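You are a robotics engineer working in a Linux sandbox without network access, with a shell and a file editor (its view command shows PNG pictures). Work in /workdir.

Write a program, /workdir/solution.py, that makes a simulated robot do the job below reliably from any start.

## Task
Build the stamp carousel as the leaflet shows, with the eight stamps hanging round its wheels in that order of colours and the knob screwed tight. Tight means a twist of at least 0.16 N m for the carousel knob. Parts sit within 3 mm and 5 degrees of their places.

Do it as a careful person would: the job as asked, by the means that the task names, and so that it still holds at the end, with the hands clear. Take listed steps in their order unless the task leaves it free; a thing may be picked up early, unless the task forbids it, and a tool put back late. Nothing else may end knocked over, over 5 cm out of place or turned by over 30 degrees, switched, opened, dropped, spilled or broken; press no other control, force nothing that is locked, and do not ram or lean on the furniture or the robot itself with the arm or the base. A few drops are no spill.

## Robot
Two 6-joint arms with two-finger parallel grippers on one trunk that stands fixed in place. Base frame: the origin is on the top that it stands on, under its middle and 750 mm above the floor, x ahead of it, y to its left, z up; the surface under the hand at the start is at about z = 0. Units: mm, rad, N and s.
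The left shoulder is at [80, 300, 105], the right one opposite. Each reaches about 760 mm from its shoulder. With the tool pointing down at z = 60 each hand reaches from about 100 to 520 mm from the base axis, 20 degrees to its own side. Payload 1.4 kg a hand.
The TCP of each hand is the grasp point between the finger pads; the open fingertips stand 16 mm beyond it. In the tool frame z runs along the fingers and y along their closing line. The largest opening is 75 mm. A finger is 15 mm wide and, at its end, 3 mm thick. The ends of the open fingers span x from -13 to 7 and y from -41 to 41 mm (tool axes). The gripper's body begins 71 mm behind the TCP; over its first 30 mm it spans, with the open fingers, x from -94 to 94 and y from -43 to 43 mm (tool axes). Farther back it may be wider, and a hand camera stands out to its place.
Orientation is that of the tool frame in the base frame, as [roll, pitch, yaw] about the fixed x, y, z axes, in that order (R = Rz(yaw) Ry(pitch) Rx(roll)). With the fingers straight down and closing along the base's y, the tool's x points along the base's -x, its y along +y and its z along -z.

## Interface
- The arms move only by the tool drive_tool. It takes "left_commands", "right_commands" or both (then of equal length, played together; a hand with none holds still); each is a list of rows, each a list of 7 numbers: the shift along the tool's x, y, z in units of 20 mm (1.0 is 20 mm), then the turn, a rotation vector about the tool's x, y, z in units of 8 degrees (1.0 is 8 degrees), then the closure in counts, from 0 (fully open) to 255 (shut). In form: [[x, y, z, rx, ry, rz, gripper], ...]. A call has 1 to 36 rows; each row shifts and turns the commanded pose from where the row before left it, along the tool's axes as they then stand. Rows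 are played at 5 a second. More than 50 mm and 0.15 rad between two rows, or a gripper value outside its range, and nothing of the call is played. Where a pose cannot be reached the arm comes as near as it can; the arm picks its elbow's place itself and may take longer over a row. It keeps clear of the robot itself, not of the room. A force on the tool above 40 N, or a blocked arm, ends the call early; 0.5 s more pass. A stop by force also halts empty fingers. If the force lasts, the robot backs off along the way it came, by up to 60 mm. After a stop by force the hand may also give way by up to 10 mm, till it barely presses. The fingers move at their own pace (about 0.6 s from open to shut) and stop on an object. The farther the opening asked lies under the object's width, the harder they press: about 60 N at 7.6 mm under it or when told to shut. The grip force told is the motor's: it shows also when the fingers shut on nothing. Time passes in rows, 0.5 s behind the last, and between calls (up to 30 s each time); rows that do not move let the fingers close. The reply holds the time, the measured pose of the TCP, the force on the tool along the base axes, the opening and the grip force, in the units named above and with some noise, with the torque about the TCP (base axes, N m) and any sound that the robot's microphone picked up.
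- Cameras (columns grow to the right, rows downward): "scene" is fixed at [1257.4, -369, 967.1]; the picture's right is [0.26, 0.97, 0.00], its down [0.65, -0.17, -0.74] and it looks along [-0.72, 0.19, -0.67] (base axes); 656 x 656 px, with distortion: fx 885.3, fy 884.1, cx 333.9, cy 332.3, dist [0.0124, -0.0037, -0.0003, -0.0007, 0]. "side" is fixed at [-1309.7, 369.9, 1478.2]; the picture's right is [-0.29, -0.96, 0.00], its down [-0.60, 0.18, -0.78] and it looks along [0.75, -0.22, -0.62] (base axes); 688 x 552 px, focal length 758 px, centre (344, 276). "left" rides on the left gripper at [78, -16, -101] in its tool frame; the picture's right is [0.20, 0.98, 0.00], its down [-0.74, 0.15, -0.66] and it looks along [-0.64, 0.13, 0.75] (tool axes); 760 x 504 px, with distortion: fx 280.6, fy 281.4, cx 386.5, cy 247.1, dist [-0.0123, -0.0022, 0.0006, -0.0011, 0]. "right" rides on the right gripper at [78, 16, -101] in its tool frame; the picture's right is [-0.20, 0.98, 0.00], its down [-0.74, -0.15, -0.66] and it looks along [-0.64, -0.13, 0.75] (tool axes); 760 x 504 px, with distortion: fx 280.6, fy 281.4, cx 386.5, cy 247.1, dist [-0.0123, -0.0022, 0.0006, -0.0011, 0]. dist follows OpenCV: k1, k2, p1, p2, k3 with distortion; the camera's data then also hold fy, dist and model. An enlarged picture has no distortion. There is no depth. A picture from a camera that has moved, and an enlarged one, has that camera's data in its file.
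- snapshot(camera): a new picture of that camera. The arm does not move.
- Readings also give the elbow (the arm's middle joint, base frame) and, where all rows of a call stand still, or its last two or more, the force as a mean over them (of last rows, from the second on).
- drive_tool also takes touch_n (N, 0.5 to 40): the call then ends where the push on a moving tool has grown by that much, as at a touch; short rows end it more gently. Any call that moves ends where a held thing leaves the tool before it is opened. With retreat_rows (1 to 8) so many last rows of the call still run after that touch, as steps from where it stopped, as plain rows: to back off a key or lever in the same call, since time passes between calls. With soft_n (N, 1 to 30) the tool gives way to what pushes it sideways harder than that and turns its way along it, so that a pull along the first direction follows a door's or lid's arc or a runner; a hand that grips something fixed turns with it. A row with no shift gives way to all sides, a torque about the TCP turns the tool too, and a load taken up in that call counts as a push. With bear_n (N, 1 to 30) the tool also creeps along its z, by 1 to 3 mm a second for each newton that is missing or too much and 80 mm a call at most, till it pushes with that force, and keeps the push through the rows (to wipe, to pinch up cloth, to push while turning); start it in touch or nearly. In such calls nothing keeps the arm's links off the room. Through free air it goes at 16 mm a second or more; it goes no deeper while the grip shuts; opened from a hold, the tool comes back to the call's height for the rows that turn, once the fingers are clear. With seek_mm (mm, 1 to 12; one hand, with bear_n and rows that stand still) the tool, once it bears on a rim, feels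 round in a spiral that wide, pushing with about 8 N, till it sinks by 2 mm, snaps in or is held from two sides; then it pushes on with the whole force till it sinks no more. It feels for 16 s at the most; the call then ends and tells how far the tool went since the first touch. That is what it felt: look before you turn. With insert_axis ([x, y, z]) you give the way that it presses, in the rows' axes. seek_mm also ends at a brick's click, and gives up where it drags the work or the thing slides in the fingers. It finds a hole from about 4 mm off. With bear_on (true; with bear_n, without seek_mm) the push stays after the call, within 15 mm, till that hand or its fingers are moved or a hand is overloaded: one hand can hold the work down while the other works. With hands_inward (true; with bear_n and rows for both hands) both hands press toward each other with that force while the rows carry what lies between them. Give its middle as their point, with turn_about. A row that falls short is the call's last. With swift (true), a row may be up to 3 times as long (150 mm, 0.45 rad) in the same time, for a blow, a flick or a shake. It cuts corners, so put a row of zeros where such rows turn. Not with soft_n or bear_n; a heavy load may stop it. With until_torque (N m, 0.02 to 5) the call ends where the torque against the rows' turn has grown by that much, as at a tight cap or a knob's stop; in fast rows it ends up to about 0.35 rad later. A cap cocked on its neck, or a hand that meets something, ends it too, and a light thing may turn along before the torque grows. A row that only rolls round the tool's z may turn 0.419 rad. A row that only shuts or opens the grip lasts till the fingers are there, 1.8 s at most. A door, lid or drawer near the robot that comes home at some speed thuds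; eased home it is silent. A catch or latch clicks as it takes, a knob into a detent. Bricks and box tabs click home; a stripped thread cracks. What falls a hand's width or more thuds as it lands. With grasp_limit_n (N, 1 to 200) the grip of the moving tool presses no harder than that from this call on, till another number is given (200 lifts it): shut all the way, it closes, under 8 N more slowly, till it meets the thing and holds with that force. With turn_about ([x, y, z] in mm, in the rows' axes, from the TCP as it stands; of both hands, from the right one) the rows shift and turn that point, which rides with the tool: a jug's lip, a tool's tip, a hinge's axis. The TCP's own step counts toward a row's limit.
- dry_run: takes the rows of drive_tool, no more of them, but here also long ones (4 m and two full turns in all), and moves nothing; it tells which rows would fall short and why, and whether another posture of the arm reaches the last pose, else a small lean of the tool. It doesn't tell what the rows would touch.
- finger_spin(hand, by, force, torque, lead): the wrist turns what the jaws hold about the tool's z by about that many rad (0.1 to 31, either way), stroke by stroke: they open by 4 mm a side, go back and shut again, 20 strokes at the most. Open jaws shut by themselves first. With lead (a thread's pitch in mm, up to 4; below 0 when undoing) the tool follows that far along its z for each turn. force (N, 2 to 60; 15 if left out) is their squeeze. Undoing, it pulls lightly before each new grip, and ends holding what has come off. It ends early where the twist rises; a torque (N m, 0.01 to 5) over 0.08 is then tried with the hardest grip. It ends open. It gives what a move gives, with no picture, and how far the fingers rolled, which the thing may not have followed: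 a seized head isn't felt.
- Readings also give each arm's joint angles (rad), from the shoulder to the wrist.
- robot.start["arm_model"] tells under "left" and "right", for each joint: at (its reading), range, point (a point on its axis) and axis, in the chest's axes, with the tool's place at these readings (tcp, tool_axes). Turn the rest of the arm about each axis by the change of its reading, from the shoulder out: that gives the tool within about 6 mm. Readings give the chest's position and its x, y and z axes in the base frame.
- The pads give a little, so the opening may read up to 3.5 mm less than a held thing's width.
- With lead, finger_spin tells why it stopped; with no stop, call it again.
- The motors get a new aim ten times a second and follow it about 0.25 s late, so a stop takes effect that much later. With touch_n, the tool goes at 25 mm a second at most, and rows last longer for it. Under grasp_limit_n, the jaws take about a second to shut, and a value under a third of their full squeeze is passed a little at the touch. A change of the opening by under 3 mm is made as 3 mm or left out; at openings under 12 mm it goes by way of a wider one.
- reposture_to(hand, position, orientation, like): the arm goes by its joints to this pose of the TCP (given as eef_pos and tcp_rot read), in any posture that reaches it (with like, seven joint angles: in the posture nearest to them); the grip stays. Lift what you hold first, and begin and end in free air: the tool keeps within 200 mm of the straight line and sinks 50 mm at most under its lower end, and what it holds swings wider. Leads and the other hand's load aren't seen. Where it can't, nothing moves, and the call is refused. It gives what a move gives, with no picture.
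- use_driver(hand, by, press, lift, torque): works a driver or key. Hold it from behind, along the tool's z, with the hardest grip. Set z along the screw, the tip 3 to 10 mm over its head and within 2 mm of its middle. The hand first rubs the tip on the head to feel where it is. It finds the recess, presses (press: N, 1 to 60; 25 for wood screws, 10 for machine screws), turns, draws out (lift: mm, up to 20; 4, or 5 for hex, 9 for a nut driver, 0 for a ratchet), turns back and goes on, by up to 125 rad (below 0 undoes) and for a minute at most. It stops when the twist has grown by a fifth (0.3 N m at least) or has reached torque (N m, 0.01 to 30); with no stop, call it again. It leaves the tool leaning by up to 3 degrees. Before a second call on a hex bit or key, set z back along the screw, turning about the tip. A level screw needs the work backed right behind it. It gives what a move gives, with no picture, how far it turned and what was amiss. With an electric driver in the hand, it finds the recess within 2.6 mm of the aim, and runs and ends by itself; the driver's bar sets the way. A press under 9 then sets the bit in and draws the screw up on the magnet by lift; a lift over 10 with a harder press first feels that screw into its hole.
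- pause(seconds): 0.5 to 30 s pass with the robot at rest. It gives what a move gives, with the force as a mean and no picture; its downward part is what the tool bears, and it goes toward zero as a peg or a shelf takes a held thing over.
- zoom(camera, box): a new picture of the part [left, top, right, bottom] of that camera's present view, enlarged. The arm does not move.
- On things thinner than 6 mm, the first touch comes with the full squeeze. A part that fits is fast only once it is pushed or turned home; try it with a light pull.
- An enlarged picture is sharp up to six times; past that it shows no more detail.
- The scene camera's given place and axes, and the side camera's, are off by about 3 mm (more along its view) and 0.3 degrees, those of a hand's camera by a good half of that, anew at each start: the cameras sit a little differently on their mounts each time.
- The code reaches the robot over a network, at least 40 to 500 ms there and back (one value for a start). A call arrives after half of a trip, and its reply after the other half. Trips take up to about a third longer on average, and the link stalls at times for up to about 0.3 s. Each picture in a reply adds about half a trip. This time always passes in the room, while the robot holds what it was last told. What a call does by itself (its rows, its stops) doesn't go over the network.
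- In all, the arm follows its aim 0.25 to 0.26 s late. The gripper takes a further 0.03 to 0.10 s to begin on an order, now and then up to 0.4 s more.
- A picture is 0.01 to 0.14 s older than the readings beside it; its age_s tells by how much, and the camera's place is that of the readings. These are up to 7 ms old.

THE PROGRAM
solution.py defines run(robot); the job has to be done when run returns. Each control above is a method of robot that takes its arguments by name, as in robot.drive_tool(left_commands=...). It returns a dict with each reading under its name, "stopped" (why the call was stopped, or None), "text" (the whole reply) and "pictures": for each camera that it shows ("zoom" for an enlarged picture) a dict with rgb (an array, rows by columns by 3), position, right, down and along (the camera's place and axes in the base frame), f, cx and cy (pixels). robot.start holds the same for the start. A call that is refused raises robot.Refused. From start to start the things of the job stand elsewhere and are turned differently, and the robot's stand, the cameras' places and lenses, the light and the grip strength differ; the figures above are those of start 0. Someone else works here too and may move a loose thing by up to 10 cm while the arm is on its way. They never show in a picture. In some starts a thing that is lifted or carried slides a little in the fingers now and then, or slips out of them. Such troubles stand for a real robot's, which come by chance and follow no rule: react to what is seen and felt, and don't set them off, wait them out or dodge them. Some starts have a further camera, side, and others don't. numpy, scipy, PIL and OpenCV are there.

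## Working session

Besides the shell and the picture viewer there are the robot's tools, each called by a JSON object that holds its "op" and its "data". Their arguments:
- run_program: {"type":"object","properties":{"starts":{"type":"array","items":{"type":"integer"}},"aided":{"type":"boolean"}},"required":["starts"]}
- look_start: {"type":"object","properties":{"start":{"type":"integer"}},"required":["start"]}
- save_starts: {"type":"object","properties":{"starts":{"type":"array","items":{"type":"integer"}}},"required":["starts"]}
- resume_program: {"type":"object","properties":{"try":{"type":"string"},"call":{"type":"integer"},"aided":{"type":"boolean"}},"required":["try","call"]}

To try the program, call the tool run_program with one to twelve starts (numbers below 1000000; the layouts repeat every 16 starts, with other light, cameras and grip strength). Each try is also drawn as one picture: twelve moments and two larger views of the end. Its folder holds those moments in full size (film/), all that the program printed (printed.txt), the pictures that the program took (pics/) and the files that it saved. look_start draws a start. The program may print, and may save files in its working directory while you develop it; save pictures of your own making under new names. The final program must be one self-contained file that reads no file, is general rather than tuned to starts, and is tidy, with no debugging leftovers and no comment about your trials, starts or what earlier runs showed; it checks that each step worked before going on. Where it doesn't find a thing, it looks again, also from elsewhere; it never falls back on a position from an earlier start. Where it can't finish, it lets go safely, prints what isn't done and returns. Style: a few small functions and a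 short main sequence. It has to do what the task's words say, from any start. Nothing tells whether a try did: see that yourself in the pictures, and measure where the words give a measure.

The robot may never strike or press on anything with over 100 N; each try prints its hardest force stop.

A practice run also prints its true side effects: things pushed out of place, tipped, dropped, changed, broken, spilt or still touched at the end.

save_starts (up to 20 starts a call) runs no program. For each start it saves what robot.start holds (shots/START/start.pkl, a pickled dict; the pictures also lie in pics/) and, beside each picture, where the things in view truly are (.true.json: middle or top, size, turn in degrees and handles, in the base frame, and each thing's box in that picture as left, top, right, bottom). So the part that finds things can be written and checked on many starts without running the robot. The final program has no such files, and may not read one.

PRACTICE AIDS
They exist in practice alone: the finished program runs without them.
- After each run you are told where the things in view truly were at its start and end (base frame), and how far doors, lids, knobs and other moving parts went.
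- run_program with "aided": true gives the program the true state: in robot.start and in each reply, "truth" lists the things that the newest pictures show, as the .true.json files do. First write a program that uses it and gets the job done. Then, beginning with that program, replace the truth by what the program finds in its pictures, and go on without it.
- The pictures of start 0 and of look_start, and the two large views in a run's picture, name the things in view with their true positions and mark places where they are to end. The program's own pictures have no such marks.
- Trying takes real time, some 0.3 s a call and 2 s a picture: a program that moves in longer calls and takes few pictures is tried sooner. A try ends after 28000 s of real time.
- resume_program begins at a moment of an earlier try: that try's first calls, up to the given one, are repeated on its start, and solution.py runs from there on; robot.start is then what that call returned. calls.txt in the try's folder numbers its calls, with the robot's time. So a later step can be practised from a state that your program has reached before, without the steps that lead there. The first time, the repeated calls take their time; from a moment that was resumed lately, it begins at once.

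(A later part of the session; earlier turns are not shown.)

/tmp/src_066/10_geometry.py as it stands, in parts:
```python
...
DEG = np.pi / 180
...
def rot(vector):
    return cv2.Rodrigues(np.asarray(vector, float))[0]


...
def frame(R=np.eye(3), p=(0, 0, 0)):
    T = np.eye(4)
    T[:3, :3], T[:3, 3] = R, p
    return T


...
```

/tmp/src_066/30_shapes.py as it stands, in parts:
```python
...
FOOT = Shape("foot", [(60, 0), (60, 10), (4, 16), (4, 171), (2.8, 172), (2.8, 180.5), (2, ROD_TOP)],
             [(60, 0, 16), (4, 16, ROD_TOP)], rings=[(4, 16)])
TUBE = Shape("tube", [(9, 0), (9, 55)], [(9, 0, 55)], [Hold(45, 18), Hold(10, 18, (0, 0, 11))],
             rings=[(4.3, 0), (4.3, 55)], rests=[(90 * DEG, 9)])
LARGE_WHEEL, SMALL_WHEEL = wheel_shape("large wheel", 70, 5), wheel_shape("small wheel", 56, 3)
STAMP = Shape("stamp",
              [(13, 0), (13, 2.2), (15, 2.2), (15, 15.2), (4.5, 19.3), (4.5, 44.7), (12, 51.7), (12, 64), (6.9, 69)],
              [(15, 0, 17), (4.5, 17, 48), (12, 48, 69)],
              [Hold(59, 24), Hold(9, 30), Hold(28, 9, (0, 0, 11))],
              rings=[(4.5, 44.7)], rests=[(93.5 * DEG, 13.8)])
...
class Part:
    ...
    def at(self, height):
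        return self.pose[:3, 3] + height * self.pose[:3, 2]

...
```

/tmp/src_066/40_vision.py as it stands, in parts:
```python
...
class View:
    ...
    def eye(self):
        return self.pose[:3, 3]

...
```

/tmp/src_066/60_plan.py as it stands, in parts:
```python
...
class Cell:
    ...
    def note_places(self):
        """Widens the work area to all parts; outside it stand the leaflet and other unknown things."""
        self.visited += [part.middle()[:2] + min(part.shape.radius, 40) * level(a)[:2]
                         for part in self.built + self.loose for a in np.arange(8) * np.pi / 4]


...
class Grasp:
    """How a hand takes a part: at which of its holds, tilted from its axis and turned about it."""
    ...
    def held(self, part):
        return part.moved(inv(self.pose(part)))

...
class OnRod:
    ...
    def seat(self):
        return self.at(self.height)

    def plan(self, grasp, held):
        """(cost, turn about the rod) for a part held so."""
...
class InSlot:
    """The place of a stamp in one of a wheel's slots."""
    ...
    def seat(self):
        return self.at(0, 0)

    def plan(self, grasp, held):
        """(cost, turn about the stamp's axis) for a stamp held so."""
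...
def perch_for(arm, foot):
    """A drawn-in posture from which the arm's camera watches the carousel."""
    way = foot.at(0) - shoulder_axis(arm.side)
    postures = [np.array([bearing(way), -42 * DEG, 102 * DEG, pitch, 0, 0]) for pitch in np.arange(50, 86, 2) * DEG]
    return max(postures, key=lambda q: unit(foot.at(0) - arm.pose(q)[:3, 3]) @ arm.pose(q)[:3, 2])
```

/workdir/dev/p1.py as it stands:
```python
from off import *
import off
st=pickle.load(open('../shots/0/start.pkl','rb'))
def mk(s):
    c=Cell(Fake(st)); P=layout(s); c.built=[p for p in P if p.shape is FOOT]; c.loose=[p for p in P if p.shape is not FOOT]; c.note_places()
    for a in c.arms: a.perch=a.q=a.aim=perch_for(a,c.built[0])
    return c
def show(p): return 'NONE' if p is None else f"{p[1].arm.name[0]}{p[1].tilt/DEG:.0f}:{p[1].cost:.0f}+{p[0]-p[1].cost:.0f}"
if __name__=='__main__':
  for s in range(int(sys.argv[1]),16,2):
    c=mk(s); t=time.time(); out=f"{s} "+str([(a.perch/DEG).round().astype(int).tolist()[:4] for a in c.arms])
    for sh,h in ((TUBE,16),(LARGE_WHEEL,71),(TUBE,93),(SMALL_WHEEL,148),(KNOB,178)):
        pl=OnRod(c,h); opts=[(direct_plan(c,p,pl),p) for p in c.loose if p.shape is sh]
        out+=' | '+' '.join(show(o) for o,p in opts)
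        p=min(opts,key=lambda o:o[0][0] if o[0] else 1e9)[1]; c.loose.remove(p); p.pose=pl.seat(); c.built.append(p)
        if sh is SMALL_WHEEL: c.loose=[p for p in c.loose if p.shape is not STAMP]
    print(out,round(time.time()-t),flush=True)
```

```bash
cd /workdir && ls runs | tail -12; ls runs/067* | head; d=$(ls -d runs/067*9021* runs/067/*9021* 2>/dev/null | head -1); echo $d; ls $d; cat $d/printed.txt | head -60; cat dev/off.py
```

```text
066_start9012
066_start9013
066_start9014
066_start9015
067_start9016
067_start9017
067_start9018
067_start9019
067_start9020
067_start9021
067_start9022
067_start9023
runs/067_start9016:
calls.txt
film
film.png
pics
printed.txt
solution.py

runs/067_start9017:
calls.txt
runs/067_start9021
calls.txt
film
film.png
pics
printed.txt
solution.py
Trouble: the carousel is not where it was
Trouble: the right arm was stopped: the part slipped out of its fingers
Trouble: the left arm was stopped: the part slipped out of its fingers
Trouble: the part's place is out of reach
Trouble: no place to put the part down
Trouble: the part's place is out of reach
Trouble: no place to put the part down
Trouble: the left arm was stopped: stopped in row 7 (left hand): the held thing left the tool; the commanded pose is now the measured one
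Trouble: the left arm was stopped: the part slipped out of its fingers
Not done (the left arm was stopped: the part slipped out of its fingers). Not fitted: orange, knob. The knob may not be tight.
import sys,glob,json,os
os.environ['OMP_NUM_THREADS']=os.environ['OPENBLAS_NUM_THREADS']='1'
for f in sorted(glob.glob('/workdir/src/*.py')): exec(compile(open(f).read(),f,'exec'))
cv2.setNumThreads(1)
NAMES=dict(void='black',draft='yellow',checked='green',shipped='blue',urgent='red',export='purple',received='white',filed='orange')
def true_parts(things):
    out=[]
    for t in things:
        n=t['name']; sh={'carousel foot':FOOT,'spacer tube':TUBE,'large stamp wheel':LARGE_WHEEL,'small stamp wheel':SMALL_WHEEL,'carousel knob':KNOB}.get(n,STAMP if n.endswith('stamp') else None)
        if sh is None: continue
        R=rot((t['yaw']-90*bool(sh.slots))*DEG*Z)@rot(-t['tilt']*DEG*X)
        out.append(Part(sh,frame(R,t['centre']-R[:,2]*sh.height/2),NAMES.get(n.split()[0],sh.name)))
    return out
def layout(s):
    th={}
    for f in glob.glob(f'/workdir/shots/{s%16}/pics/*.true.json'):
        for t in json.load(open(f))['things']: th[(t['name'],tuple(t['centre']))]=t
    return true_parts(th.values())
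class Fake:
    def __init__(s,st): s.start=st
    def drive_tool(s,**k): return s.start
    def zoom(s,camera,box): return {'pictures':{'zoom':s.start['pictures'][camera]}}
def load(run):
    st,log=pickle.load(open(run+'/log.pkl','rb'))
    for e in log: e['pic']['rgb']=cv2.imdecode(e['pic']['rgb'],1)
    arms={n:Arm(Fake(st),n) for n in SIDES}
    arms['left'].other,arms['right'].other=arms['right'],arms['left']
    return arms,log
def view_of(arms,e):
    for a,q in zip(arms.values(),e['qs']): a.q=q
    a=arms[e['arm']]; return a.view(e['pic'])
def sheet(ims,cols,w,out='/tmp/m.jpg'):
    ims=[cv2.resize(i,(w,int(i.shape[0]*w/i.shape[1])),interpolation=cv2.INTER_AREA) for i in ims]; h=max(i.shape[0] for i in ims)
    S=np.zeros((h*-(-len(ims)//cols),w*cols,3),np.uint8)
    for k,i in enumerate(ims): S[k//cols*h:k//cols*h+i.shape[0],k%cols*w:k%cols*w+w]=i
    cv2.imwrite(out,S,[1,88])
def debug(*a,**k): pass
def calibrated(run):
    arms,log=load(run); obs=pickle.load(open('/workdir/dev/feet2.pkl','rb'))[run]
    place=calibrate(list(arms.values()),[(arms[n],qs[n=='right'],p) for n,qs,p,s in obs if s>.7])
    P=layout(int(run.split('start')[1])); F=[p for p in P if p.shape is FOOT][0]
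    d=place-F.pose[:3,3]
    return [view_of(arms,e) for e in log if e['tag']=='survey'],[p.moved(frame(p=d)) for p in P]
RUNS=[r[:-8] for r in sorted(glob.glob('../runs/01[12]*/log.pkl'))]
def crop(v,p,parts=(),size=150,w=60):
    im=draw(v,list(parts)); u=v.px(p.middle()); r=w*v.f/v.depth(p.middle()); k=size/2/r
    return cv2.warpAffine(im,np.array([[-k,0,size/2+k*u[0]],[0,-k,size/2+k*u[1]]]),(size,size))
class Replay:
    """Hands out the saved zoom pictures of a run from a call on."""
    def __init__(s,run,call):
        s.last={}; zs=[int(l.split()[0]) for l in open(run+'/calls.txt') if l.strip().endswith('zoom')]
        fs=sorted(glob.glob(run+'/pics/*_zoom.png'),key=lambda f:int(os.path.basename(f).split('_')[0]))
        s.files=[f[:-4] for z,f in zip(zs[-len(fs):],fs) if z>=call]
    def zoom(s,camera,box):
        f=s.files.pop(0)
        p=json.load(open(f+'.json')); p['rgb']=cv2.imread(f+'.png')[...,::-1].copy(); return {'pictures':{'zoom':p}}
def state_calls(run):
    return {l.split()[2]:int(l.split()[4]) for l in open(run+'/debug.txt') if l.startswith('=== state')}
```

```bash
cd /workdir && cat src/70_see.py | sed -n 1,280p
```

```text
# ---------------------------------------------------------------- looking about

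SURVEY = np.array([[-71, -31, 107, 80, 16, 95], [2, -35, 103, 82, 0, 76], [5, -31, 106, 81, -12, -49],
                   [30, -10, 100, 83, -12, -50], [52, -14, 121, 76, 62, -74], [22, -41, 127, 74, 53, -109]]) * DEG


def travel(cell, arm, goal, without=()):
    if goal is None:
        raise Trouble("a place is out of reach")
    arm.swing(*Space(cell, arm, without).route(goal, max(arm.gap, arm.opening), arm.held))


def glance(arm):
    """(score, sighting) of the foot, wherever it shows in the arm's whole picture."""
    view = arm.view(arm.zoom([0, 0, *arm.size]))
    foot = find_foot(view)
    draw(view, [foot], "glance")  # DEBUG
    return (foot.score, sighting(arm, view, foot)) if foot else (0, None)


def first_sight(cell):
    """A sighting of the foot from wherever it first shows."""
    for turn in (0, -25, 25):
        found = []
        for arm in cell.arms:
            goal = mirrored(HOME + [turn * DEG, 0, 0, 0, 0, 0], arm.side)
            arm.swing(np.r_[arm.aim[0], goal[1:]], goal)
            found.append(glance(arm))
        score, seen = max(found, key=lambda f: f[0])
        debug("first sight", [f[0] for f in found])  # DEBUG
        if score > 0.7:
            return seen
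    raise Trouble("the foot is not to be seen")


def look_round_foot(cell, first):
    """Calibrates both arms on sightings of the foot from several sides, and returns these."""
    sightings = [first]
    cell.built = [Part(FOOT, frame(p=calibrate(cell.arms, sightings)), FOOT.name)]
    cell.note_places()
    for arm in sorted(cell.arms, key=lambda a: a is not first[0]):
        for aside, back in ((0, 200), (-35, 150), (35, 150), (0, 100)):
            foot = cell.built[0]
            q = vantage(arm, foot.at(0), bearing(foot.at(0) - shoulder_axis(arm.side)) + aside * DEG, back)
            if q is None or Space(cell, arm).room(q, OPEN) < 20:
                continue
            travel(cell, arm, q)
            known = any(seen[0] is arm for seen in sightings)
            view = arm.look(foot.box(20)) if known else arm.view(arm.zoom([0, 0, *arm.size]))
            seen = fit_foot(view, foot) if known else find_foot(view)
            draw(view, [seen], "bearings")  # DEBUG
            if seen and seen.score > 0.65:
                sightings.append(sighting(arm, view, seen))
                foot.pose = frame(p=calibrate(cell.arms, sightings))
        arm.perch = perch_for(arm, cell.built[0])
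        travel(cell, arm, arm.perch)
    return sightings


def panoramas(cell):
    """(arm, view, posture) from each survey posture; these are turned a little differently each time."""
    taken, turn = [], next(cell.survey_turns)
    for arm in cell.arms:
        for q in SURVEY + [turn, 0, 0, 0, 0, 0]:
            if Space(cell, arm).room(mirrored(q, arm.side), OPEN, arm.held) > 15:
                travel(cell, arm, mirrored(q, arm.side))
                taken.append((arm, arm.panorama(), arm.q))
        travel(cell, arm, arm.perch)
    return taken


def recalibrate(cell, taken, sightings):
    """Adds the panoramas' sightings of the bare foot to the calibration, and moves their cameras to match."""
    foot = cell.built[0]
    for arm, view, q in taken:
        if view.sees(foot.at(np.array([[0], [100]]))).all() and (seen := fit_foot(view, foot)).score > 0.7:
            sightings.append((arm, q, sighting(arm, view, seen)[2]))
    foot.pose = frame(p=calibrate(cell.arms, sightings))
    for arm, view, q in taken:
        view.pose, view.fields = arm.pose(q) @ arm.mount, {}


def stayed(cell, first):
    """Whether the foot shows as it did at first sight, from the same posture."""
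    arm, q, _ = first
    travel(cell, arm, q)
    score, seen = glance(arm)
    travel(cell, arm, arm.perch)
    debug("stayed", score, seen and rod_ends(seen) - rod_ends(first))  # DEBUG
    return score > 0.5 and norm((rod_ends(seen) - rod_ends(first)).mean(0)[:2]) < 7


def get_bearings(cell):
    """Finds the foot and calibrates the arms on it, anew if it was moved meanwhile. Returns panoramas of the table."""
    for again in range(3):
        first = first_sight(cell)
        sightings = look_round_foot(cell, first)
        taken = panoramas(cell)
        if again == 2 or stayed(cell, first):
            recalibrate(cell, taken, sightings)
            return taken
        calibrate(cell.arms, [first])


def survey(cell, taken):
    """Finds the loose parts in the panoramas, and takes more of these while any part is missing or doubtful."""
    placed_already = cell.built + [arm.held for arm in cell.arms if arm.held]
    names = [name for name in COLOURS if name not in [p.name for p in placed_already]]
    counts = {shape: count - sum(p.shape is shape for p in placed_already)
              for shape, count in ((LARGE_WHEEL, 1), (SMALL_WHEEL, 1), (STAMP, 8), (TUBE, 2), (KNOB, 1))}
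    for again in range(3):
        if again:
            taken = taken[-2 * len(SURVEY):] + panoramas(cell)
        views = [copy(view) for _, view, _ in taken]
        for view in views:
            view.cover(np.vstack([p.cylinders() for p in cell.built]))
        cell.loose = []
        for shape, count in counts.items():
            cell.loose += find_parts(views, shape, count, cell.built + cell.loose)
        if sum(part.score > 0.75 for part in cell.loose) == sum(counts.values()):
            break
    if stamps := [p for p in cell.loose if p.shape is STAMP]:
        name_stamps(stamps, names)
    cell.note_places()
    for p in cell.loose: debug("found", p.name or p.shape.height, p.middle(), p.pose[:3, 2], p.score)  # DEBUG
    for view in views: draw(view, cell.loose, "survey")  # DEBUG


def spot(cell, arm, part, reach):
    """Looks at a part that is to be taken, and updates its pose and its neighbours', unless by now it is hidden."""
    view = arm.look(part.box(15 + 4 * reach), 5)
    near = [p for p in cell.built + cell.loose if p is not part and norm(p.middle() - part.middle()) < 170]
    debug("   outline points", len(view.outline(part, near, 4)[0]))  # DEBUG
    if reach < 5 and len(view.outline(part, near, 4)[0]) < 25:
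        return
    on_table = part in cell.loose
    neighbours = [p for p in near if on_table and p in cell.loose]

    def fitted(guess):
        fitting = Fit([guess, *near])
        together = fitting.free([guess, *neighbours], part.middle(), spread([reach] * 3 + [0.002 * reach] * 2 + [0]))
        fitting.search(together, view)
        for p in together.parts:
            doubt = rest_doubt(p, 0.6 * reach) if on_table else play_in(arm.other, reach)
            fitting.search(fitting.free([p], p.middle(), doubt), view)
        fitting.align([view])
        return fitting.share([guess]), fitting

    either_way = reach > 5 and on_table and (part.shape is KNOB or part.shape is STAMP and part.lying())
    shares = [fitted(guess) for guess in ([part, part.flipped()] if either_way else [part])]
    share, fitting = max(shares, key=lambda pair: pair[0])
    seen = fitting.placed(fitting.parts[0])
    draw(view, [fitting.placed(p) for p in fitting.parts], "spot")  # DEBUG
    debug("spot", arm.name, np.array([s[0] for s in shares]), seen.middle() - part.middle(), "in hand", apply(inv(arm.pose()), seen.middle()), np.array([fitting.share([p]) for p in near]))  # DEBUG
    if share < 0.45:
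        raise Trouble("a part is not where it was")
    part.pose = seen.pose
    for p in neighbours:
        p.pose = fitting.placed(p).pose


def play_in(arm, reach):
    """How far a part may have slid in the fingers."""
    return spread(np.array([1, 0.5, 1, 0.01, 0.04, 0.015]) * reach, arm.pose()[:3, :3])


def look_at_load(arm, reach=2.0):
    """Finds how the held part sits in the fingers."""
    view = arm.look(arm.load()[0].box(15))
    seen = fit(view, arm.load()[0], play_in(arm, reach), centre=arm.pose()[:3, 3])
    draw(view, [seen], "load")  # DEBUG
    debug("load", arm.name, seen.score, apply(inv(arm.pose()), seen.middle()) - arm.held.middle(), rotvec((seen.pose @ inv(arm.load()[0].pose))[:3, :3]) @ arm.pose()[:3, :3] / DEG)  # DEBUG
    if seen.score > 0.45:
        arm.held = seen.moved(inv(arm.pose()))
    return seen.score


def wheel_groups(cell):
    """Each wheel on the carousel with the stamps that hang on it."""
    return [[wheel] + [p for p in cell.built if p.shape is STAMP and abs(p.at(46)[2] - wheel.at(DISC)[2]) < 25]
            for wheel in cell.built if wheel.shape.slots]


def move_all(parts, motion):
    for part in parts:
        part.pose = motion @ part.pose


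def measure(cell, arm, focus, reach=1.5, checked=()):
    """Finds the carousel and the held part as the arm sees them, with the other arm's camera as a second eye.

    One eye alone counts only for a close fit near by. Returns each of the parts to be checked as it is seen by itself.
    """
    foot, load = cell.built[0], arm.load()
    points = np.vstack([*(p.box(10) for p in cell.built[1:] + load), foot.at(ROD_TOP + 10), foot.box(5)[::2]])
    own, second = arm.look(points), arm.other.look(points)
    fitting = Fit(cell.built + load)
    whole = fitting.free(cell.built, focus, spread(np.array([1, 1, 1, 0.003, 0.003, 0]) * reach))
    fitting.search(whole, own)
    fitting.search(fitting.free(cell.built + load, focus, spread([4, 4, 4, 0.012, 0.012, 0.012]), second), second)
    for group in wheel_groups(cell):
        spin = spread([0, 0, 0, 0, 0, 0.02 * reach], foot.pose[:3, :3])
        fitting.search(fitting.free(group, foot.at(0), spin), own, second)
    if load:
        fitting.search(fitting.free(load, arm.pose()[:3, 3], play_in(arm, min(0.4 * reach + 0.6, 2.5))), own, second)
    fitting.align([own, second])
    sure = [part for part in cell.built if part not in checked]
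    shares = [max(fitting.share(cell.built, view), fitting.share(sure, view)) for view in (own, second)]
    if shares[1] < 0.5:
        fitting.align([own])
    for view in (own, second): draw(view, [fitting.placed(p, view) for p in fitting.parts], "measure")  # DEBUG
    debug("measure", arm.name, np.array([fitting.share(ps, v) for ps in (cell.built, load) for v in (own, second)]), *(np.r_[f.x[:3], f.x[3:] / DEG].round(1) if norm(f.doubt[:3]) > 1e-4 else f.x[5:] / DEG for f in fitting.freedoms))  # DEBUG
    debug("   truth", near_foot(arm.robot.last))  # DEBUG
    if min(shares) < 0.5 and (shares[0] < 0.7 or norm(whole.x[:3]) > 12):
        if reach < 7:
            debug("AGAIN", shares)  # DEBUG
            return measure(cell, arm, focus, 7, checked)
        raise Trouble("the carousel is not where it was")
    if load and fitting.share(load) < 0.4:
        raise Trouble("the part in the fingers is not to be made out")
    if load:
        arm.held = fitting.placed(load[0]).moved(inv(arm.pose()))
    poses = [fitting.placed(part).pose for part in cell.built]
    for part in checked:
        fitting.free([part], part.middle(), spread([1.5, 1.5, 2, 0.03, 0.03, 0]))
    if checked:
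        fitting.align([own, second])
    seen = [replace(fitting.placed(part), score=fitting.share([part])) for part in checked]
    for part, pose in zip(cell.built, poses):
        part.pose = pose
    for p, s in zip(checked, seen): debug("   CHECK", p.name, fitting.share([p], own), fitting.share([p], second), s.middle() - p.middle(), rotvec((s.pose @ inv(p.pose))[:3, :3]) / DEG)  # DEBUG
    return seen


def misplaced(cell, arm, parts, slack=2.5):
    """Those of the carousel's parts that are not seen within the slack of their places."""
    seen = measure(cell, arm, cell.built[-1].middle(), 2.5, parts)
    ways = [found.middle() - part.middle() for part, found in zip(parts, seen)]
    common = np.median(ways, axis=0) if len(parts) > 2 else 0
    return [part for part, found, way in zip(parts, seen, ways) if found.score < 0.45 or norm(way - common) > slack]


def straighten(cell):
    """Stands the model of the carousel upright on the table again, where the last look had it."""
    foot = cell.built[0]
    move_all(cell.built, frame(rot(bearing(foot.pose[:, 0]) * Z), foot.at(90) * [1, 1, 0]) @ inv(foot.pose))


def match(views, parts):
    """How well the outlines of these parts lie on the views' edges."""
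    edges = [[np.vstack(e) for e in zip(*(view.outline(part, parts, 5) for part in parts))] for view in views]
    return sum(view.scores(*e, UNSHIFTED, 3)[0] for view, e in zip(views, edges) if len(e[0]))


def find_carousel(cell, doubtful):
    """Finds the carousel again from the perches, though it may have been pushed aside and its wheels turned."""
    foot = cell.built[0]
    straighten(cell)
    views = [arm.look(foot.box(130)) for arm in cell.arms]
    ways = np.array(list(product(range(-120, 121, 4), range(-120, 121, 4), [0])))
    fits = 0
    for view in views:
        points, tangents = (np.vstack(e) for e in zip(*(view.outline(part, cell.built, 5) for part in cell.built)))
        fits += maximum_filter(view.scores(points, tangents, ways[:, None], 3).reshape(61, 61), 2) if len(points) else 0
    move_all(cell.built, frame(p=ways[np.argmax(fits)]))
    for group in wheel_groups(cell):
        angles = np.arange(-180, 180, 4) * DEG / (1 if 1 < len(group) <= group[0].shape.slots else group[0].shape.slots)
        turns = [twist(np.r_[0, 0, 0, angle * Z], foot.at(0)) for angle in angles]
        move_all(group, max(turns, key=lambda turn: match(views, [part.moved(turn) for part in group])))
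    debug("carousel", ways[np.argmax(fits)], np.max(fits))  # DEBUG
    freest = min(cell.arms, key=lambda arm: (bool(arm.held), norm(foot.at(0) - shoulder_axis(arm.side))))
    measure(cell, freest, foot.at(90), 4, doubtful)
    straighten(cell)
    cell.note_places()
    for arm in cell.arms:
        arm.perch = perch_for(arm, foot)
        travel(cell, arm, arm.perch)
```

```bash
cd /workdir/dev && cat > reach1.py <<'E'
from p1 import *
for s in range(16):
    c=mk(s); print(s,c.built[0].at(0).round()[:2], end=' | ')
E
python3 reach1.py; echo; sed -n 1,179p ../src/30_shapes.py
```

```text
0 [353. -38.] | 1 [324. -73.] | 2 [371. -48.] | 3 [339. -49.] | 4 [271. 133.] | 5 [376. -35.] | 6 [351. -51.] | 7 [313.  -4.] | 8 [365. -43.] | 9 [324. 116.] | 10 [378. 160.] | 11 [358. 186.] | 12 [335.   8.] | 13 [307. -75.] | 14 [352. -30.] | 15 [336. -58.] | 
# ---------------------------------------------------------------- the parts

@dataclass(frozen=True)
class Hold:
    """Where the fingers can take a part."""
    height: float
    width: float
    on_pads: tuple = (0, 0, 8)      # where the part's axis then lies in the tool frame
    spare: float = 16               # how much wider the fingers open for it
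    squeeze: float = 25             # N


class Shape:
    """A solid of revolution about z, given by its profile [radius, height] from the bottom up."""

    def __init__(self, name, profile, solids, holds=(), rings=(), rests=(), slots=0):
        self.name, self.profile = name, np.array(profile, float)
        self.solids = solids        # cylinders (radius, bottom, top) that enclose it
        self.holds = holds          # the first is for fitting it, the others for handing it over
        self.rings = rings          # further circles that show: bores and changes of colour
        self.radius, self.height = self.profile.max(0)
        self.rests = [(0, self.height / 2), *rests]     # (tilt, height of its middle) at rest
        self.slots = slots
        self.sketches = {}

    def hides(self, points, eye):
        """Which points the shape hides from the eye, both in its own frame."""
        far = norm(points, axis=1).max(initial=0) + self.radius
        samples = points[:, None] + unit(eye - points)[:, None] * np.geomspace(0.5, far, 40)[:, None]
        heights = self.profile[:, 1] + 1e-4 * np.arange(len(self.profile))
        walls = [np.interp(samples[..., 2] + d, heights, self.profile[:, 0], left=0, right=0) for d in (-0.05, 0.05)]
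        return (norm(samples[..., :2], axis=2) + 0.06 < np.minimum(*walls)).any(1)

    def contour(self, eye, step, with_slots=True):
        """Points and tangents of the edges seen from the eye."""
        corners = np.vstack([[0, 0], self.profile, [0, self.height]])
        walls, azimuth, distance = np.diff(corners, axis=0), bearing(eye), norm(eye[:2])
        with_slots = with_slots and self.slots
        edges = [self.slotted_rim(step)] if with_slots else []
        for i, (r, h) in enumerate([*self.profile, *self.rings]):
            a = np.linspace(0, 2 * np.pi, int(np.clip(2 * np.pi * r / step, 8, 120)), endpoint=False)
            if i < len(self.profile):
                facing = [dh * (distance * np.cos(a) - r) > dr * (eye[2] - h) for dr, dh in walls[i:i + 2]]
                a = a[facing[0] != facing[1]]
            if with_slots and r == self.radius:
                a = a[(abs(np.sin((a + azimuth) * self.slots / 2)) * 2 * r / self.slots > 11) & (h == 0)]
            c, s = np.cos(a + azimuth), np.sin(a + azimuth)
            edges.append((np.c_[r * c, r * s, h + 0 * a], np.c_[-s, c, 0 * a]))
        for (r, h), (dr, dh) in zip(corners, walls):
            cosine = (r + dr / dh * (eye[2] - h)) / (distance + 1e-6) if dh > 0 else 2
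            if abs(cosine) < 1:
                n = int(np.clip(np.hypot(dr, dh) / step, 1, 60))
                for out in (level(azimuth + np.arccos(cosine)), level(azimuth - np.arccos(cosine))):
                    wall = out * dr + dh * Z
                    along = (np.arange(n)[:, None] + 0.5) / n
                    edges.append((out * r + h * Z + along * wall, np.tile(unit(wall), (n, 1))))
        points, tangents = (np.vstack(e) for e in zip(*edges))
        seen = ~self.hides(points, eye)
        return points[seen], tangents[seen]

    def slotted_rim(self, step):
        R = self.radius
        half = np.r_[R - 18 + 6.5 * np.exp(1j * np.linspace(np.pi, 0.93, 8)), R - 8 + 5.2j,
                     R * np.exp(1j * np.linspace(np.arcsin(10.25 / R), np.pi / self.slots, 14))]
        length = np.r_[0, np.cumsum(abs(np.diff(half)) * np.where(np.arange(len(half) - 1) < 9, 1.8, 1))]
        u = np.arange(0.5, length[-1], max(step, 1.5))
        p = np.interp(u, length, half)
        t = np.interp(u + 0.01, length, half) - p
        turns = np.exp(2j * np.pi * np.arange(self.slots) / self.slots)[:, None]
        p, t = ((np.r_[w, w.conj()] * turns).ravel() for w in (p, t / abs(t)))
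        return np.c_[p.real, p.imag, np.full(len(p), DISC)], np.c_[t.real, t.imag, np.zeros(len(t))]

    def sketch(self, eye):
        """A coarse contour about the shape's middle, kept for each angle of view."""
        polar = round(np.arccos(eye[2] / norm(eye)) / 0.07)
        if polar not in self.sketches:
            middle = self.height / 2 * Z
            points, tangents = self.contour(middle + rot(0.07 * polar * Y) @ (350 * Z), 3 + self.radius / 12, False)
            self.sketches[polar] = points - middle, tangents
        turn = rot(bearing(eye) * Z).T
        return [v @ turn for v in self.sketches[polar]]


def wheel_shape(name, radius, slots):
    return Shape(name, [(radius, 0), (radius, DISC), (12, DISC), (12, 22)], [(radius, 0, DISC), (12, DISC, 22)],
                 [Hold(17, 24)], rings=[(12, DISC), (4.3, 22)], slots=slots)


DISC = 4
ROD_TOP = 182
FOOT = Shape("foot", [(60, 0), (60, 10), (4, 16), (4, 171), (2.8, 172), (2.8, 180.5), (2, ROD_TOP)],
             [(60, 0, 16), (4, 16, ROD_TOP)], rings=[(4, 16)])
TUBE = Shape("tube", [(9, 0), (9, 55)], [(9, 0, 55)], [Hold(45, 18), Hold(10, 18, (0, 0, 11))],
             rings=[(4.3, 0), (4.3, 55)], rests=[(90 * DEG, 9)])
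LARGE_WHEEL, SMALL_WHEEL = wheel_shape("large wheel", 70, 5), wheel_shape("small wheel", 56, 3)
STAMP = Shape("stamp",
              [(13, 0), (13, 2.2), (15, 2.2), (15, 15.2), (4.5, 19.3), (4.5, 44.7), (12, 51.7), (12, 64), (6.9, 69)],
              [(15, 0, 17), (4.5, 17, 48), (12, 48, 69)],
              [Hold(59, 24), Hold(9, 30), Hold(28, 9, (0, 0, 11))],
              rings=[(4.5, 44.7)], rests=[(93.5 * DEG, 13.8)])
KNOB = Shape("knob", [(7.8, 0), (7.8, 8.2), (14, 8.2), (14, 20.3), (8.5, 24)], [(7.8, 0, 8.2), (14, 8.2, 24)],
             [Hold(16, 28), Hold(2.5, 15.6, (3, 0, 12), spare=8)], rests=[(180 * DEG, 12), (90 * DEG, 14)])
COLOURS = {"black": (0.39, 0.4, 0.36), "blue": (0.49, 0.81, 1.41), "green": (0.49, 1.4, 0.73),
           "orange": (1.89, 0.97, 0.31), "purple": (0.98, 0.68, 1.32), "red": (1.77, 0.52, 0.41),
           "white": (1.9, 1.83, 1.69), "yellow": (1.79, 1.46, 0.25)}    # red, green and blue, against the neck's wood


@dataclass(eq=False)
class Part:
    shape: Shape
    pose: np.ndarray
    name: str = ""
    colour: np.ndarray = None
    score: float = 0

    def at(self, height):
        return self.pose[:3, 3] + height * self.pose[:3, 2]

    def middle(self):
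        return self.at(self.shape.height / 2)

    def upright(self):
        return self.pose[2, 2] > 0.7

    def lying(self):
        return abs(self.pose[2, 2]) <= 0.7

    def leaning(self):
        """Whether it stands askew, propped on something."""
        return 0.7 < abs(self.pose[2, 2]) < np.cos(2 * DEG)

    def floor(self):
        """The height of what it rests on."""
        return self.middle()[2] - min(self.shape.rests, key=lambda rest: abs(np.cos(rest[0]) - self.pose[2, 2]))[1]

    def site(self):
        return np.r_[self.middle()[:2], self.floor()]

    def cylinders(self):
        return [cylinder(self.pose, *solid) for solid in self.shape.solids]

    def balls(self):
        """Balls that roughly fill it."""
        rows = []
        for radius, bottom, top in self.shape.solids:
            if radius > 20:
                rows += [[*(radius - 5) * level(a)[:2], top / 2, 5] for a in np.arange(24) * np.pi / 12]
            else:
                rows += [[0, 0, h, radius] for h in np.linspace(bottom + radius / 2, top - radius / 2, 4)]
        return placed(self.pose, np.array(rows))

    def hides(self, points, eye):
        """Which points lie behind its cylinders."""
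        local = apply(inv(self.pose), points)
        ray = apply(inv(self.pose), eye) - local
        nearest = -(local[:, :2] * ray[:, :2]).sum(1) / (ray[:, :2] ** 2).sum(1)
        behind = np.zeros(len(points), bool)
        for radius, *ends in self.shape.solids:
            enter, leave = np.sort([(h - local[:, 2]) / (ray[:, 2] + 1e-9) for h in ends], axis=0).clip(0.004, 1)
            t = nearest.clip(enter, leave)[:, None]
            behind |= (leave > enter) & (norm((local + t * ray)[:, :2], axis=1) < radius)
        return behind

    def spine(self):
        return self.at(np.linspace(0, self.shape.height, 7)[:, None])

    def moved(self, motion):
        return Part(self.shape, motion @ self.pose, self.name, self.colour, self.score)

    def turned(self, angle):
        return Part(self.shape, spun(self.pose, angle), self.name, self.colour, self.score)

    def flipped(self):
        return self.moved(twist(np.r_[0, 0, 0, np.pi * (Z if self.lying() else X)], self.middle()))

    def box(self, margin):
        """The corners of a box round it."""
        r = self.shape.radius + margin
        return apply(self.pose, list(product((-r, r), (-r, r), (-margin, self.shape.height + margin))))
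```

```bash
cd /workdir && cat src/50_arm.py src/20_body.py
```

```text
# ---------------------------------------------------------------- moving an arm

OPEN = 75
HOME = np.array([-35, -25, 95, 82, 0, 0]) * DEG
AWAY = np.array([45, -38, 102, 82, 0, 0]) * DEG
FRICTION = np.array([0.2, 0.55, 0.35, 0.3, 0.3, 0.3]) * DEG     # at least so far a moving joint trails its command


def mirrored(q, side):
    return q * [side, 1, 1, 1, side, side]


class Arm:
    """One arm. Its poses are true ones: the readings corrected by joint offsets and a shift."""

    def __init__(self, robot, name):
        self.robot, self.name, self.side = robot, name, SIDES[name]
        self.offsets, self.shift = np.zeros(6), np.zeros(3)
        self.read(robot.drive_tool(**{name + "_commands": [[0] * 7]}))
        self.size = np.array(robot.start["pictures"][name]["rgb"].shape[1::-1], float)
        self.lens = self.zoom([0, 0, *self.size])
        self.told_mount = self.mount = inv(forward(self.side, self.q)[0]) @ camera_pose(self.lens)
        self.aim, self.lead, self.goal, self.opening = self.q, np.zeros(6), self.pose(), OPEN
        self.perch = mirrored(HOME, self.side)      # where it waits and watches
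        self.away = mirrored(AWAY, self.side)       # where it is least in the other arm's way
        self.adrift = False                         # since a stop, the commanded pose is not exactly known
        self.held = self.grasp = None               # the part in the fingers, with its pose in the tool frame

    def read(self, reply):
        roll, pitch, yaw = reply[self.name + "_tcp_rot"]
        self.q = inverse(self.side, frame(rot(yaw * Z) @ rot(pitch * Y) @ rot(roll * X), reply[self.name + "_eef_pos"]))
        self.gap, self.reply = reply[self.name + "_finger_gap"], reply

    def model(self, q):
        """The true tool pose and joint places. The joints make the shift, except where the arm is nearly stretched."""
        told = forward(self.side, q)[0]
        turns = 100 * (inverse(self.side, shifted(told, self.shift / 100)) - inverse(self.side, told))
        share = 1 / (1 + norm(turns * [1, 3, 3, 3, 0, 0]) ** 4)
        T, joints = forward(self.side, q + self.offsets + share * turns)
        return shifted(T, (1 - share) * self.shift), joints + (1 - share) * self.shift

    def pose(self, q=None):
        return self.model(self.q if q is None else q)[0]

    def allows(self, q, margin):
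        """Whether the joints are within their limits, and the wrist is not over the arm's base."""
        return ((q > LOW + margin).all() and (q < HIGH - margin).all()
                and (forward(self.side, q)[1][3] - shoulder_axis(self.side)) @ level(q[0]) > 50 + 300 * margin)

    def joints(self, pose, margin=0.0):
        """The joint readings for a pose, or None where it is out of reach."""
        target = shifted(pose, -self.shift)
        for _ in range(4):
            q = inverse(self.side, target) - self.offsets
            if not self.allows(q, margin - 0.1) or norm((reached := self.pose(q)) - pose) < 0.1:
                break
            target = target @ inv(reached) @ pose
        return q if self.allows(q, margin) else None

    def joints_near(self, pose):
        """The joint readings for the pose, with the tool tilted outward a little if the wrist is at its end."""
        axis = np.cross(level(self.aim[0]), Z)
        for tilt in np.arange(0, 0.1, 0.01):
            if (q := self.joints(twist(np.r_[0, 0, 0, tilt * axis], pose[:3, 3]) @ pose, 0.01)) is not None:
                return q
        raise Trouble("a straight move is out of reach")

    def balls(self, q, gap):
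        """The hand's balls, fingers first, then the links'."""
        T, joints = self.model(q)
        return np.vstack([placed(T, hand_balls(self.side, gap)), link_balls(joints)])

    def told_room(self, pose):
        """How far the open hand is from the arms' bases by the raw readings, which the robot's own check goes by."""
        told = forward(self.side, self.joints(pose))[0]
        return gaps_to(placed(told, hand_balls(self.side, OPEN)), STANDS[3:]).min()

    def load(self):
        """The held part in the base frame, as a list."""
        return [self.held.moved(self.pose())] if self.held else []

    def rows(self, path):
        """The commands that lead through the postures, from the first one on."""
        poses = [forward(self.side, q)[0] for q in path]
        steps = [inv(a) @ b for a, b in zip(poses, poses[1:])]
        closure = 255 * (1 - self.opening / OPEN)
        return [np.r_[step[:3, 3] / 20, rotvec(step[:3, :3]) / (8 * DEG), closure].tolist() for step in steps]

    def can_pass(self, stops):
        """Whether the robot's own check lets the arm go through these postures."""
        legs = [np.linspace(a, b, 36 // len(stops), endpoint=False) for a, b in zip([self.aim, *stops], stops)]
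        rows = self.rows([*np.vstack(legs), stops[-1]])
        return "fall short" not in self.robot.dry_run(**{self.name + "_commands": rows})["text"]

    def play(self, path, **options):
        """Sends the joints along the path, each command leading by the joint's friction; a stop is trouble."""
        commands = [self.aim + self.lead]
        for before, q in zip([self.aim, *path], path):
            self.lead = np.clip(self.lead + 3 * (q - before), -FRICTION, FRICTION)
            commands.append(q + self.lead)
        rows = self.rows(commands)
        for i in range(0, len(rows), 36):
            self.read(self.robot.drive_tool(**{self.name + "_commands": rows[i:i + 36]}, **options))
            self.aim = path[min(i + 36, len(path)) - 1]
            if self.held and self.gap < 5:
                self.held, self.reply["stopped"] = None, "the part slipped out of its fingers"
            stopped = self.reply["stopped"] or abs(self.aim - self.q).max() > 0.15
            if stopped or "out of reach" in self.reply["text"]:
                debug("stopped", self.name, (self.aim - self.q) / DEG, [l for l in self.reply["text"].splitlines() if not l.startswith(("left_", "right_", "chest"))])  # DEBUG
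                self.aim, self.lead, self.adrift = self.q, np.zeros(6), True
                if stopped or i + 36 < len(rows):
                    self.goal = self.pose()
                    raise Trouble(f"the {self.name} arm was stopped: {self.reply['stopped'] or 'it fell short'}")

    def swing(self, *stops):
        """Moves by the joints through the given postures."""
        path = []
        for a, b in zip([self.aim, *stops], stops):
            poses = [self.pose(q) for q in np.linspace(a, b, 9)]
            steps = [inv(s) @ t for s, t in zip(poses, poses[1:])]
            rows = 8 * max(max(norm(s[:3, 3]) / 28, norm(rotvec(s[:3, :3])) / 0.1) for s in steps)
            path += list(np.linspace(a, b, int(rows) + 2)[1:])
        self.goal = self.pose(stops[-1])
        self.play([*path[:-1], np.mean(path[-2:], axis=0), path[-1]])
        if self.adrift:
            told = forward(self.side, stops[-1])[0]
            with suppress(self.robot.Refused):
                self.read(self.robot.reposture_to(hand=self.name, like=list(self.reply[self.name + "_joint angles"]),
                                                  position=told[:3, 3].tolist(), orientation=euler(told)))
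                self.aim, self.lead, self.adrift = stops[-1], np.zeros(6), False

    def miss(self):
        """The way from where the hand, or what it holds, is to where it should be."""
        point = self.held.middle() if self.held else np.zeros(3)
        return apply(self.goal, point) - apply(self.pose(), point)

    def glide(self, goal, gain=0, step=10, **options):
        """Moves straight to the goal, making up for that share of the way by which the arm missed the last one."""
        start = self.pose(self.aim)
        end = shifted(goal, (start[:3, 3] - self.goal[:3, 3] + np.multiply(gain, self.miss())).clip(-14, 14))
        n = int(max(norm(end[:3, 3] - start[:3, 3]) / step, norm(rotvec((inv(start) @ end)[:3, :3])) / 0.1)) + 1
        path = [self.joints_near(between(start, end, t)) for t in np.arange(1, n + 1) / n]
        self.goal = goal
        self.play(path, **options)

    def creep(self, goal, step=4, tolerance=0.8, gain=0.8):
        """Goes to the goal in short steps, each corrected by the readings."""
        start = self.goal
        n = max(1, round(norm(goal[:3, 3] - start[:3, 3]) / step))
        for i in range(1, n + 6):
            self.glide(between(start, goal, min(1, i / n)), gain)
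            if i >= n and norm(np.multiply(gain, self.miss())) < tolerance * np.max(gain):
                break
        debug("  crept", n, i, self.miss())  # DEBUG

    def touch_up(self, goal):
        """Creeps to the goal, unless the hand is as good as there."""
        if norm((goal - self.pose())[:3, 3]) > 1.6:
            self.creep(goal, tolerance=1)

    @contextmanager
    def way_out(self, *poses, opening=None):
        """Should there be trouble in a tight place, the hand leaves it through these poses."""
        try:
            yield
        except Trouble:
            self.grip(opening or self.opening)
            for pose in poses:
                self.glide(pose, step=6)
            raise

    def grip(self, opening, force=None):
        self.opening = opening
        self.play([self.aim] * 3, **({"grasp_limit_n": force} if force else {}))

    def zoom(self, box):
        return self.robot.zoom(camera=self.name, box=[float(v) for v in box])["pictures"]["zoom"]

    def view(self, picture, depth=np.inf):
        """The view of a picture just taken."""
        balls = [arm.balls(arm.q, arm.gap) for arm in (self, self.other)]
        return View(picture, self.pose() @ self.mount, *balls, depth)

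    def look(self, points, depth=np.inf):
        """A view enlarged to hold the points; the other arm is masked as far as that depth behind their middle."""
        local = apply(inv(self.pose() @ self.mount), points)
        u = self.lens["f"] * local[:, :2] / np.maximum(local[:, 2:], 10) + [self.lens["cx"], self.lens["cy"]]
        u = u.clip(0, self.size * [1, 0.7])
        span = self.size * np.clip((np.ptp(u, axis=0) / self.size).max(), 1 / 5, 1)
        low = ((u.min(0) + u.max(0) - span) / 2).clip(0, self.size - span)
        return self.view(self.zoom([*low, *(low + span)]), local[:, 2].mean() + depth)

    def panorama(self):
        """The half of the picture that the hand leaves free, enlarged twice."""
        width, height = self.size / 2
        first, second = (self.zoom([x, 0, x + width, height]) for x in (0, width))
        scale, size = first["f"] / second["f"], first["rgb"].shape[1::-1]
        shift = [first["cx"] - size[0] - scale * second["cx"], first["cy"] - scale * second["cy"]]
        warp = np.c_[scale * np.eye(2), shift]
        matched = cv2.warpAffine(second["rgb"], warp, size, flags=cv2.INTER_CUBIC, borderMode=cv2.BORDER_REPLICATE)
        return self.view({**first, "rgb": np.hstack([first["rgb"], matched])})
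# ---------------------------------------------------------------- the robot's body

SIDES = {"left": 1, "right": -1}
LOW = np.array([-2.58, -1.536, 0.26, -1.536, -1.536, -2.059])
HIGH = np.array([2.58, 2.059, 3.054, 1.536, 1.536, 2.059])
UPPER_ARM, FOREARM, WRIST_LINK = 264, np.array([245, 0, 60]), 74
WRIST_TO_TCP = np.array([44, 0, 166.3])
FLANGE = rot(np.pi / 2 * Y)


def shoulder_axis(side):
    return np.array([60.0, 300 * side, 105])


def forward(side, q):
    """Tool pose and the places of shoulder, elbow, both wrist joints and the wrist motor."""
    yaw = rot(q[0] * Z)
    pitches = [yaw @ rot(a * Y) for a in np.cumsum(q[1:4]) - [0, np.pi / 2, np.pi / 2]]
    shoulder = shoulder_axis(side) + 20 * yaw[:, 0]
    elbow = shoulder + UPPER_ARM * pitches[0][:, 2]
    wrist = elbow + pitches[1] @ FOREARM
    knuckle = wrist + WRIST_LINK * pitches[2][:, 0]
    R = pitches[2] @ rot(-q[4] * Z) @ rot(q[5] * X) @ FLANGE
    return frame(R, knuckle + R @ WRIST_TO_TCP), [shoulder, elbow, wrist, knuckle, knuckle + 68 * pitches[2][:, 2]]


def inverse(side, T):
    """The joint angles, limits aside, that bring the tool to a pose; the arm is stretched out if it is too short."""
    knuckle = T[:3, 3] - T[:3, :3] @ WRIST_TO_TCP - shoulder_axis(side)
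    yaw = bearing(knuckle)
    M = rot(-yaw * Z) @ T[:3, :3] @ FLANGE.T
    pitch = (np.arctan2(-M[2, 0], M[0, 0]) + 2) % (2 * np.pi) - 2
    out = norm(knuckle[:2]) - 20 - WRIST_LINK * np.cos(pitch)
    up = knuckle[2] + WRIST_LINK * np.sin(pitch)
    fore = norm(FOREARM)
    cosine = (out ** 2 + up ** 2 - UPPER_ARM ** 2 - fore ** 2) / (2 * UPPER_ARM * fore)
    cosine = np.clip(cosine, -1, 1)
    bend = np.arccos(cosine)
    shoulder = np.arctan2(out, up) - np.arctan2(fore * np.sin(bend), UPPER_ARM + fore * cosine)
    elbow = bend + np.arctan2(FOREARM[2], FOREARM[0])
    return np.array([yaw, shoulder, elbow, pitch - shoulder - elbow + np.pi / 2,
                     -np.arcsin(np.clip(M[1, 0], -1, 1)), np.arctan2(-M[1, 2], M[1, 1])])


def finger_balls():
    """One finger as balls [x, y, z, radius] in the tool frame, y counted from its pad."""
    rows = [(14, 3.5, -7), (8, 4, -12), (1, 4.5, -19), (-7, 5.5, -26), (-15, 7, -33),
            (-24, 12, -41), (-36, 17, -60), (-50, 23, -94), (-69, 23, -94)]
    return np.array([[x, t / 2, z, t / 2] for z, t, far in rows
                     for x in np.linspace(7 - t / 2, far + t / 2, int((7 - far - t) / max(5, t)) + 2)])


FINGER = finger_balls()
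PALM = np.array([[x, y, -79, 15] for x in (-8, -26, -44, -62, -79) for y in (-28, -10, 10, 28)]
                + [[-44, 0, z, 32] for z in (-110, -140, -170)] + [[-82, 0, -104, 22]])


def hand_balls(side, gap):
    finger = FINGER + [0, gap / 2, 0, 0]
    camera = [[x, -side * (x + 44) / 8, -112, 8] for x in range(-5, 70, 12)] + [[85, -17.5 * side, -109, 18]]
    return np.vstack([finger, finger * [1, -1, 1, 1], PALM, camera])


def link_balls(joints):
    shoulder, elbow, wrist, knuckle, motor = joints
    t = np.linspace(0, 1, 7)[:, None]
    centres = np.vstack([shoulder + t[4:] * (elbow - shoulder), elbow + t[1:] * (wrist - elbow), knuckle, motor])
    return np.c_[centres, [40, 40, 50, 50, 45, 42, 40, 38, 40, 40, 48]]


def placed(T, balls):
    return np.c_[apply(T, balls[:, :3]), balls[:, 3]]


def cylinder(T, radius, bottom, top):
    """A cylinder along the z of pose T, as [centre, axis, radius, half length]."""
    return [*apply(T, [0, 0, (bottom + top) / 2]), *T[:3, 2], radius, (top - bottom) / 2]


STANDS = np.array([cylinder(frame(), 47, 0, 55), cylinder(frame(), 38, 55, 115),
                   cylinder(frame(p=(-10, 0, 0)), 32, 115, 900)]
                  + [cylinder(frame(p=(60, y, 0)), *size)
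                     for y in (300, -300) for size in ((40, 0, 50), (52, 50, 140))])


def gaps_to(balls, cylinders):
    """Distance from each ball to each cylinder, negative where they overlap."""
    offset = balls[:, None, :3] - cylinders[:, :3]
    along = (offset * cylinders[:, 3:6]).sum(2)
    radial = np.sqrt(np.maximum((offset ** 2).sum(2) - along ** 2, 0)) - cylinders[:, 6]
    axial = abs(along) - cylinders[:, 7]
    inside = np.minimum(np.maximum(radial, axial), 0)
    return np.hypot(np.maximum(radial, 0), np.maximum(axial, 0)) + inside - balls[:, 3:]


def gap_between(balls, others):
    return (cdist(balls[:, :3], others[:, :3]) - balls[:, 3:] - others[:, 3]).min()
```

```bash
cd /workdir/dev && cat > reach2.py <<'E'
from p1 import *
def setup(s,xy,small,ang):
    c=copy(base); foot=Part(FOOT,frame(p=(*xy,0)),'foot'); c.built=[foot]; c.loose=[]
    c.visited=list(base.visited); c.note_places()
    for a in c.arms: a.perch=a.q=a.aim=perch_for(a,foot)
    c.built.append(Part(TUBE,frame(p=(*xy,18))))
    w=Part(LARGE_WHEEL,frame(rot((ang+(17*DEG if small else 0))*Z),(*xy,73))); c.built.append(w)
    c.built+=[Part(STAMP,InSlot(c,w,k).seat()) for k in range(0 if small else 1,5)]
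    if small:
        c.built.append(Part(TUBE,frame(p=(*xy,95))))
        w=Part(SMALL_WHEEL,frame(rot(ang*Z),(*xy,150))); c.built.append(w)
        c.built+=[Part(STAMP,InSlot(c,w,k).seat()) for k in (1,2)]
    return c,InSlot(c,w,0)
def best(c,pl,arm):
    out=np.inf
    for t in pl.tilts:
        g=Grasp(arm,STAMP.holds[0],t); p=pl.plan(g,g.held(Part(STAMP,np.eye(4))))
        if p: out=min(out,p[0])
        if out<12: break
    return out
base=mk(5)
if __name__=='__main__':
  small=int(sys.argv[1])
  for xy in [(246,-149),(250,-100),(300,-150),(230,-60),(220,0),(270,-40),(350,-140),(420,-120),(470,-40),(200,180),(270,230),(180,110),(360,280),(450,230),(470,160),(280,230)]:
    t=time.time(); row=[]
    for ang in np.arange(0,360,15):
        c,pl=setup(5,xy,small,ang*DEG)
        l,r=(best(c,pl,a)<60 for a in c.arms)
        row.append('B' if l and r else 'L' if l else 'R' if r else '.')
    print(small,xy,''.join(row),round(time.time()-t),flush=True)
E
(python3 reach2.py 0 > /tmp/r0.txt &  python3 reach2.py 1 > /tmp/r1.txt; wait); cat /tmp/r0.txt /tmp/r1.txt
```

```text
0 (246, -149) BBBBBBBBBBBBBRRRRRRRRBBB 15
0 (250, -100) BBBBBBBBBBBBBBBRRRRRRBBB 16
0 (300, -150) BBBBBBBBBBBBBBRRRRRRRRBB 14
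0 (230, -60) BBBBBBBBBBBBBBBBRRBBBBBB 18
0 (220, 0) BBBBBBBBBBBBBBBBBBBBBBBB 18
0 (270, -40) BBBBBBBBBBBBBBBBBBBBBBBB 17
0 (350, -140) BBBBBBBBBBBBBBBBBRRRRRRB 13
0 (420, -120) BBBBBBBBBBBBBBBBBBRRRRRR 13
0 (470, -40) BLLLBBBBBBBBBBBBBBBRRRRR 11
0 (200, 180) BBBBLLLLLLLLLBBBBBBBBBBB 14
0 (270, 230) BBLLLLLLLLLLLBBBBBBBBBBB 16
0 (180, 110) BBBBBLLLLLLBBBBBBBBBBBBB 16
0 (360, 280) LLLLLLLLLLLLBBBBBBBBBBBL 14
0 (450, 230) LLLLLLLLLLBBBBBBBBBBBBLL 12
0 (470, 160) LLLLLLLLBBBBBBBBBBBBBBBL 11
0 (280, 230) BBLLLLLLLLLLLBBBBBBBBBBB 15
1 (246, -149) BBBBBBBBBBBBBRRRBRBBBBBB 10
1 (250, -100) BBBBBBBBBBBBBBBBBBBBBBBB 12
1 (300, -150) BBBBBBBBBBBBBBBBBBBBBBBB 11
1 (230, -60) BBBBBBBBBBBBBBBBBBBBBBBB 11
1 (220, 0) BBBBBBBBBBBBBBBBBBBBBBBB 12
1 (270, -40) BBBBBBBBBBBBBBBBBBBBBBBB 11
1 (350, -140) BBBBBBBBBBBBBBBBBBBBBBBB 11
1 (420, -120) BBBBBBBBBBBBBBBBBBRRRRRR 9
1 (470, -40) BBBBBBBBBBBBBBBBBBBBBBBB 9
1 (200, 180) BBBBLLLL...LLLBBBBBBBBBB 8
1 (270, 230) BLLLLLLLLLLLLLBBBBBBBBBB 9
1 (180, 110) BBBBBLLLLLLBBBBBBBBBBBBB 11
1 (360, 280) LLLLLLLLLLLLLLBBBBBBLLLL 10
1 (450, 230) LLLLLLLLLLLLLLBBBBLLLLLL 8
1 (470, 160) LLLLLLLLLLBBBBBBBBBBBBLL 8
1 (280, 230) BLLLLLLLLLLLLLBBBBBBBBBB 10
```

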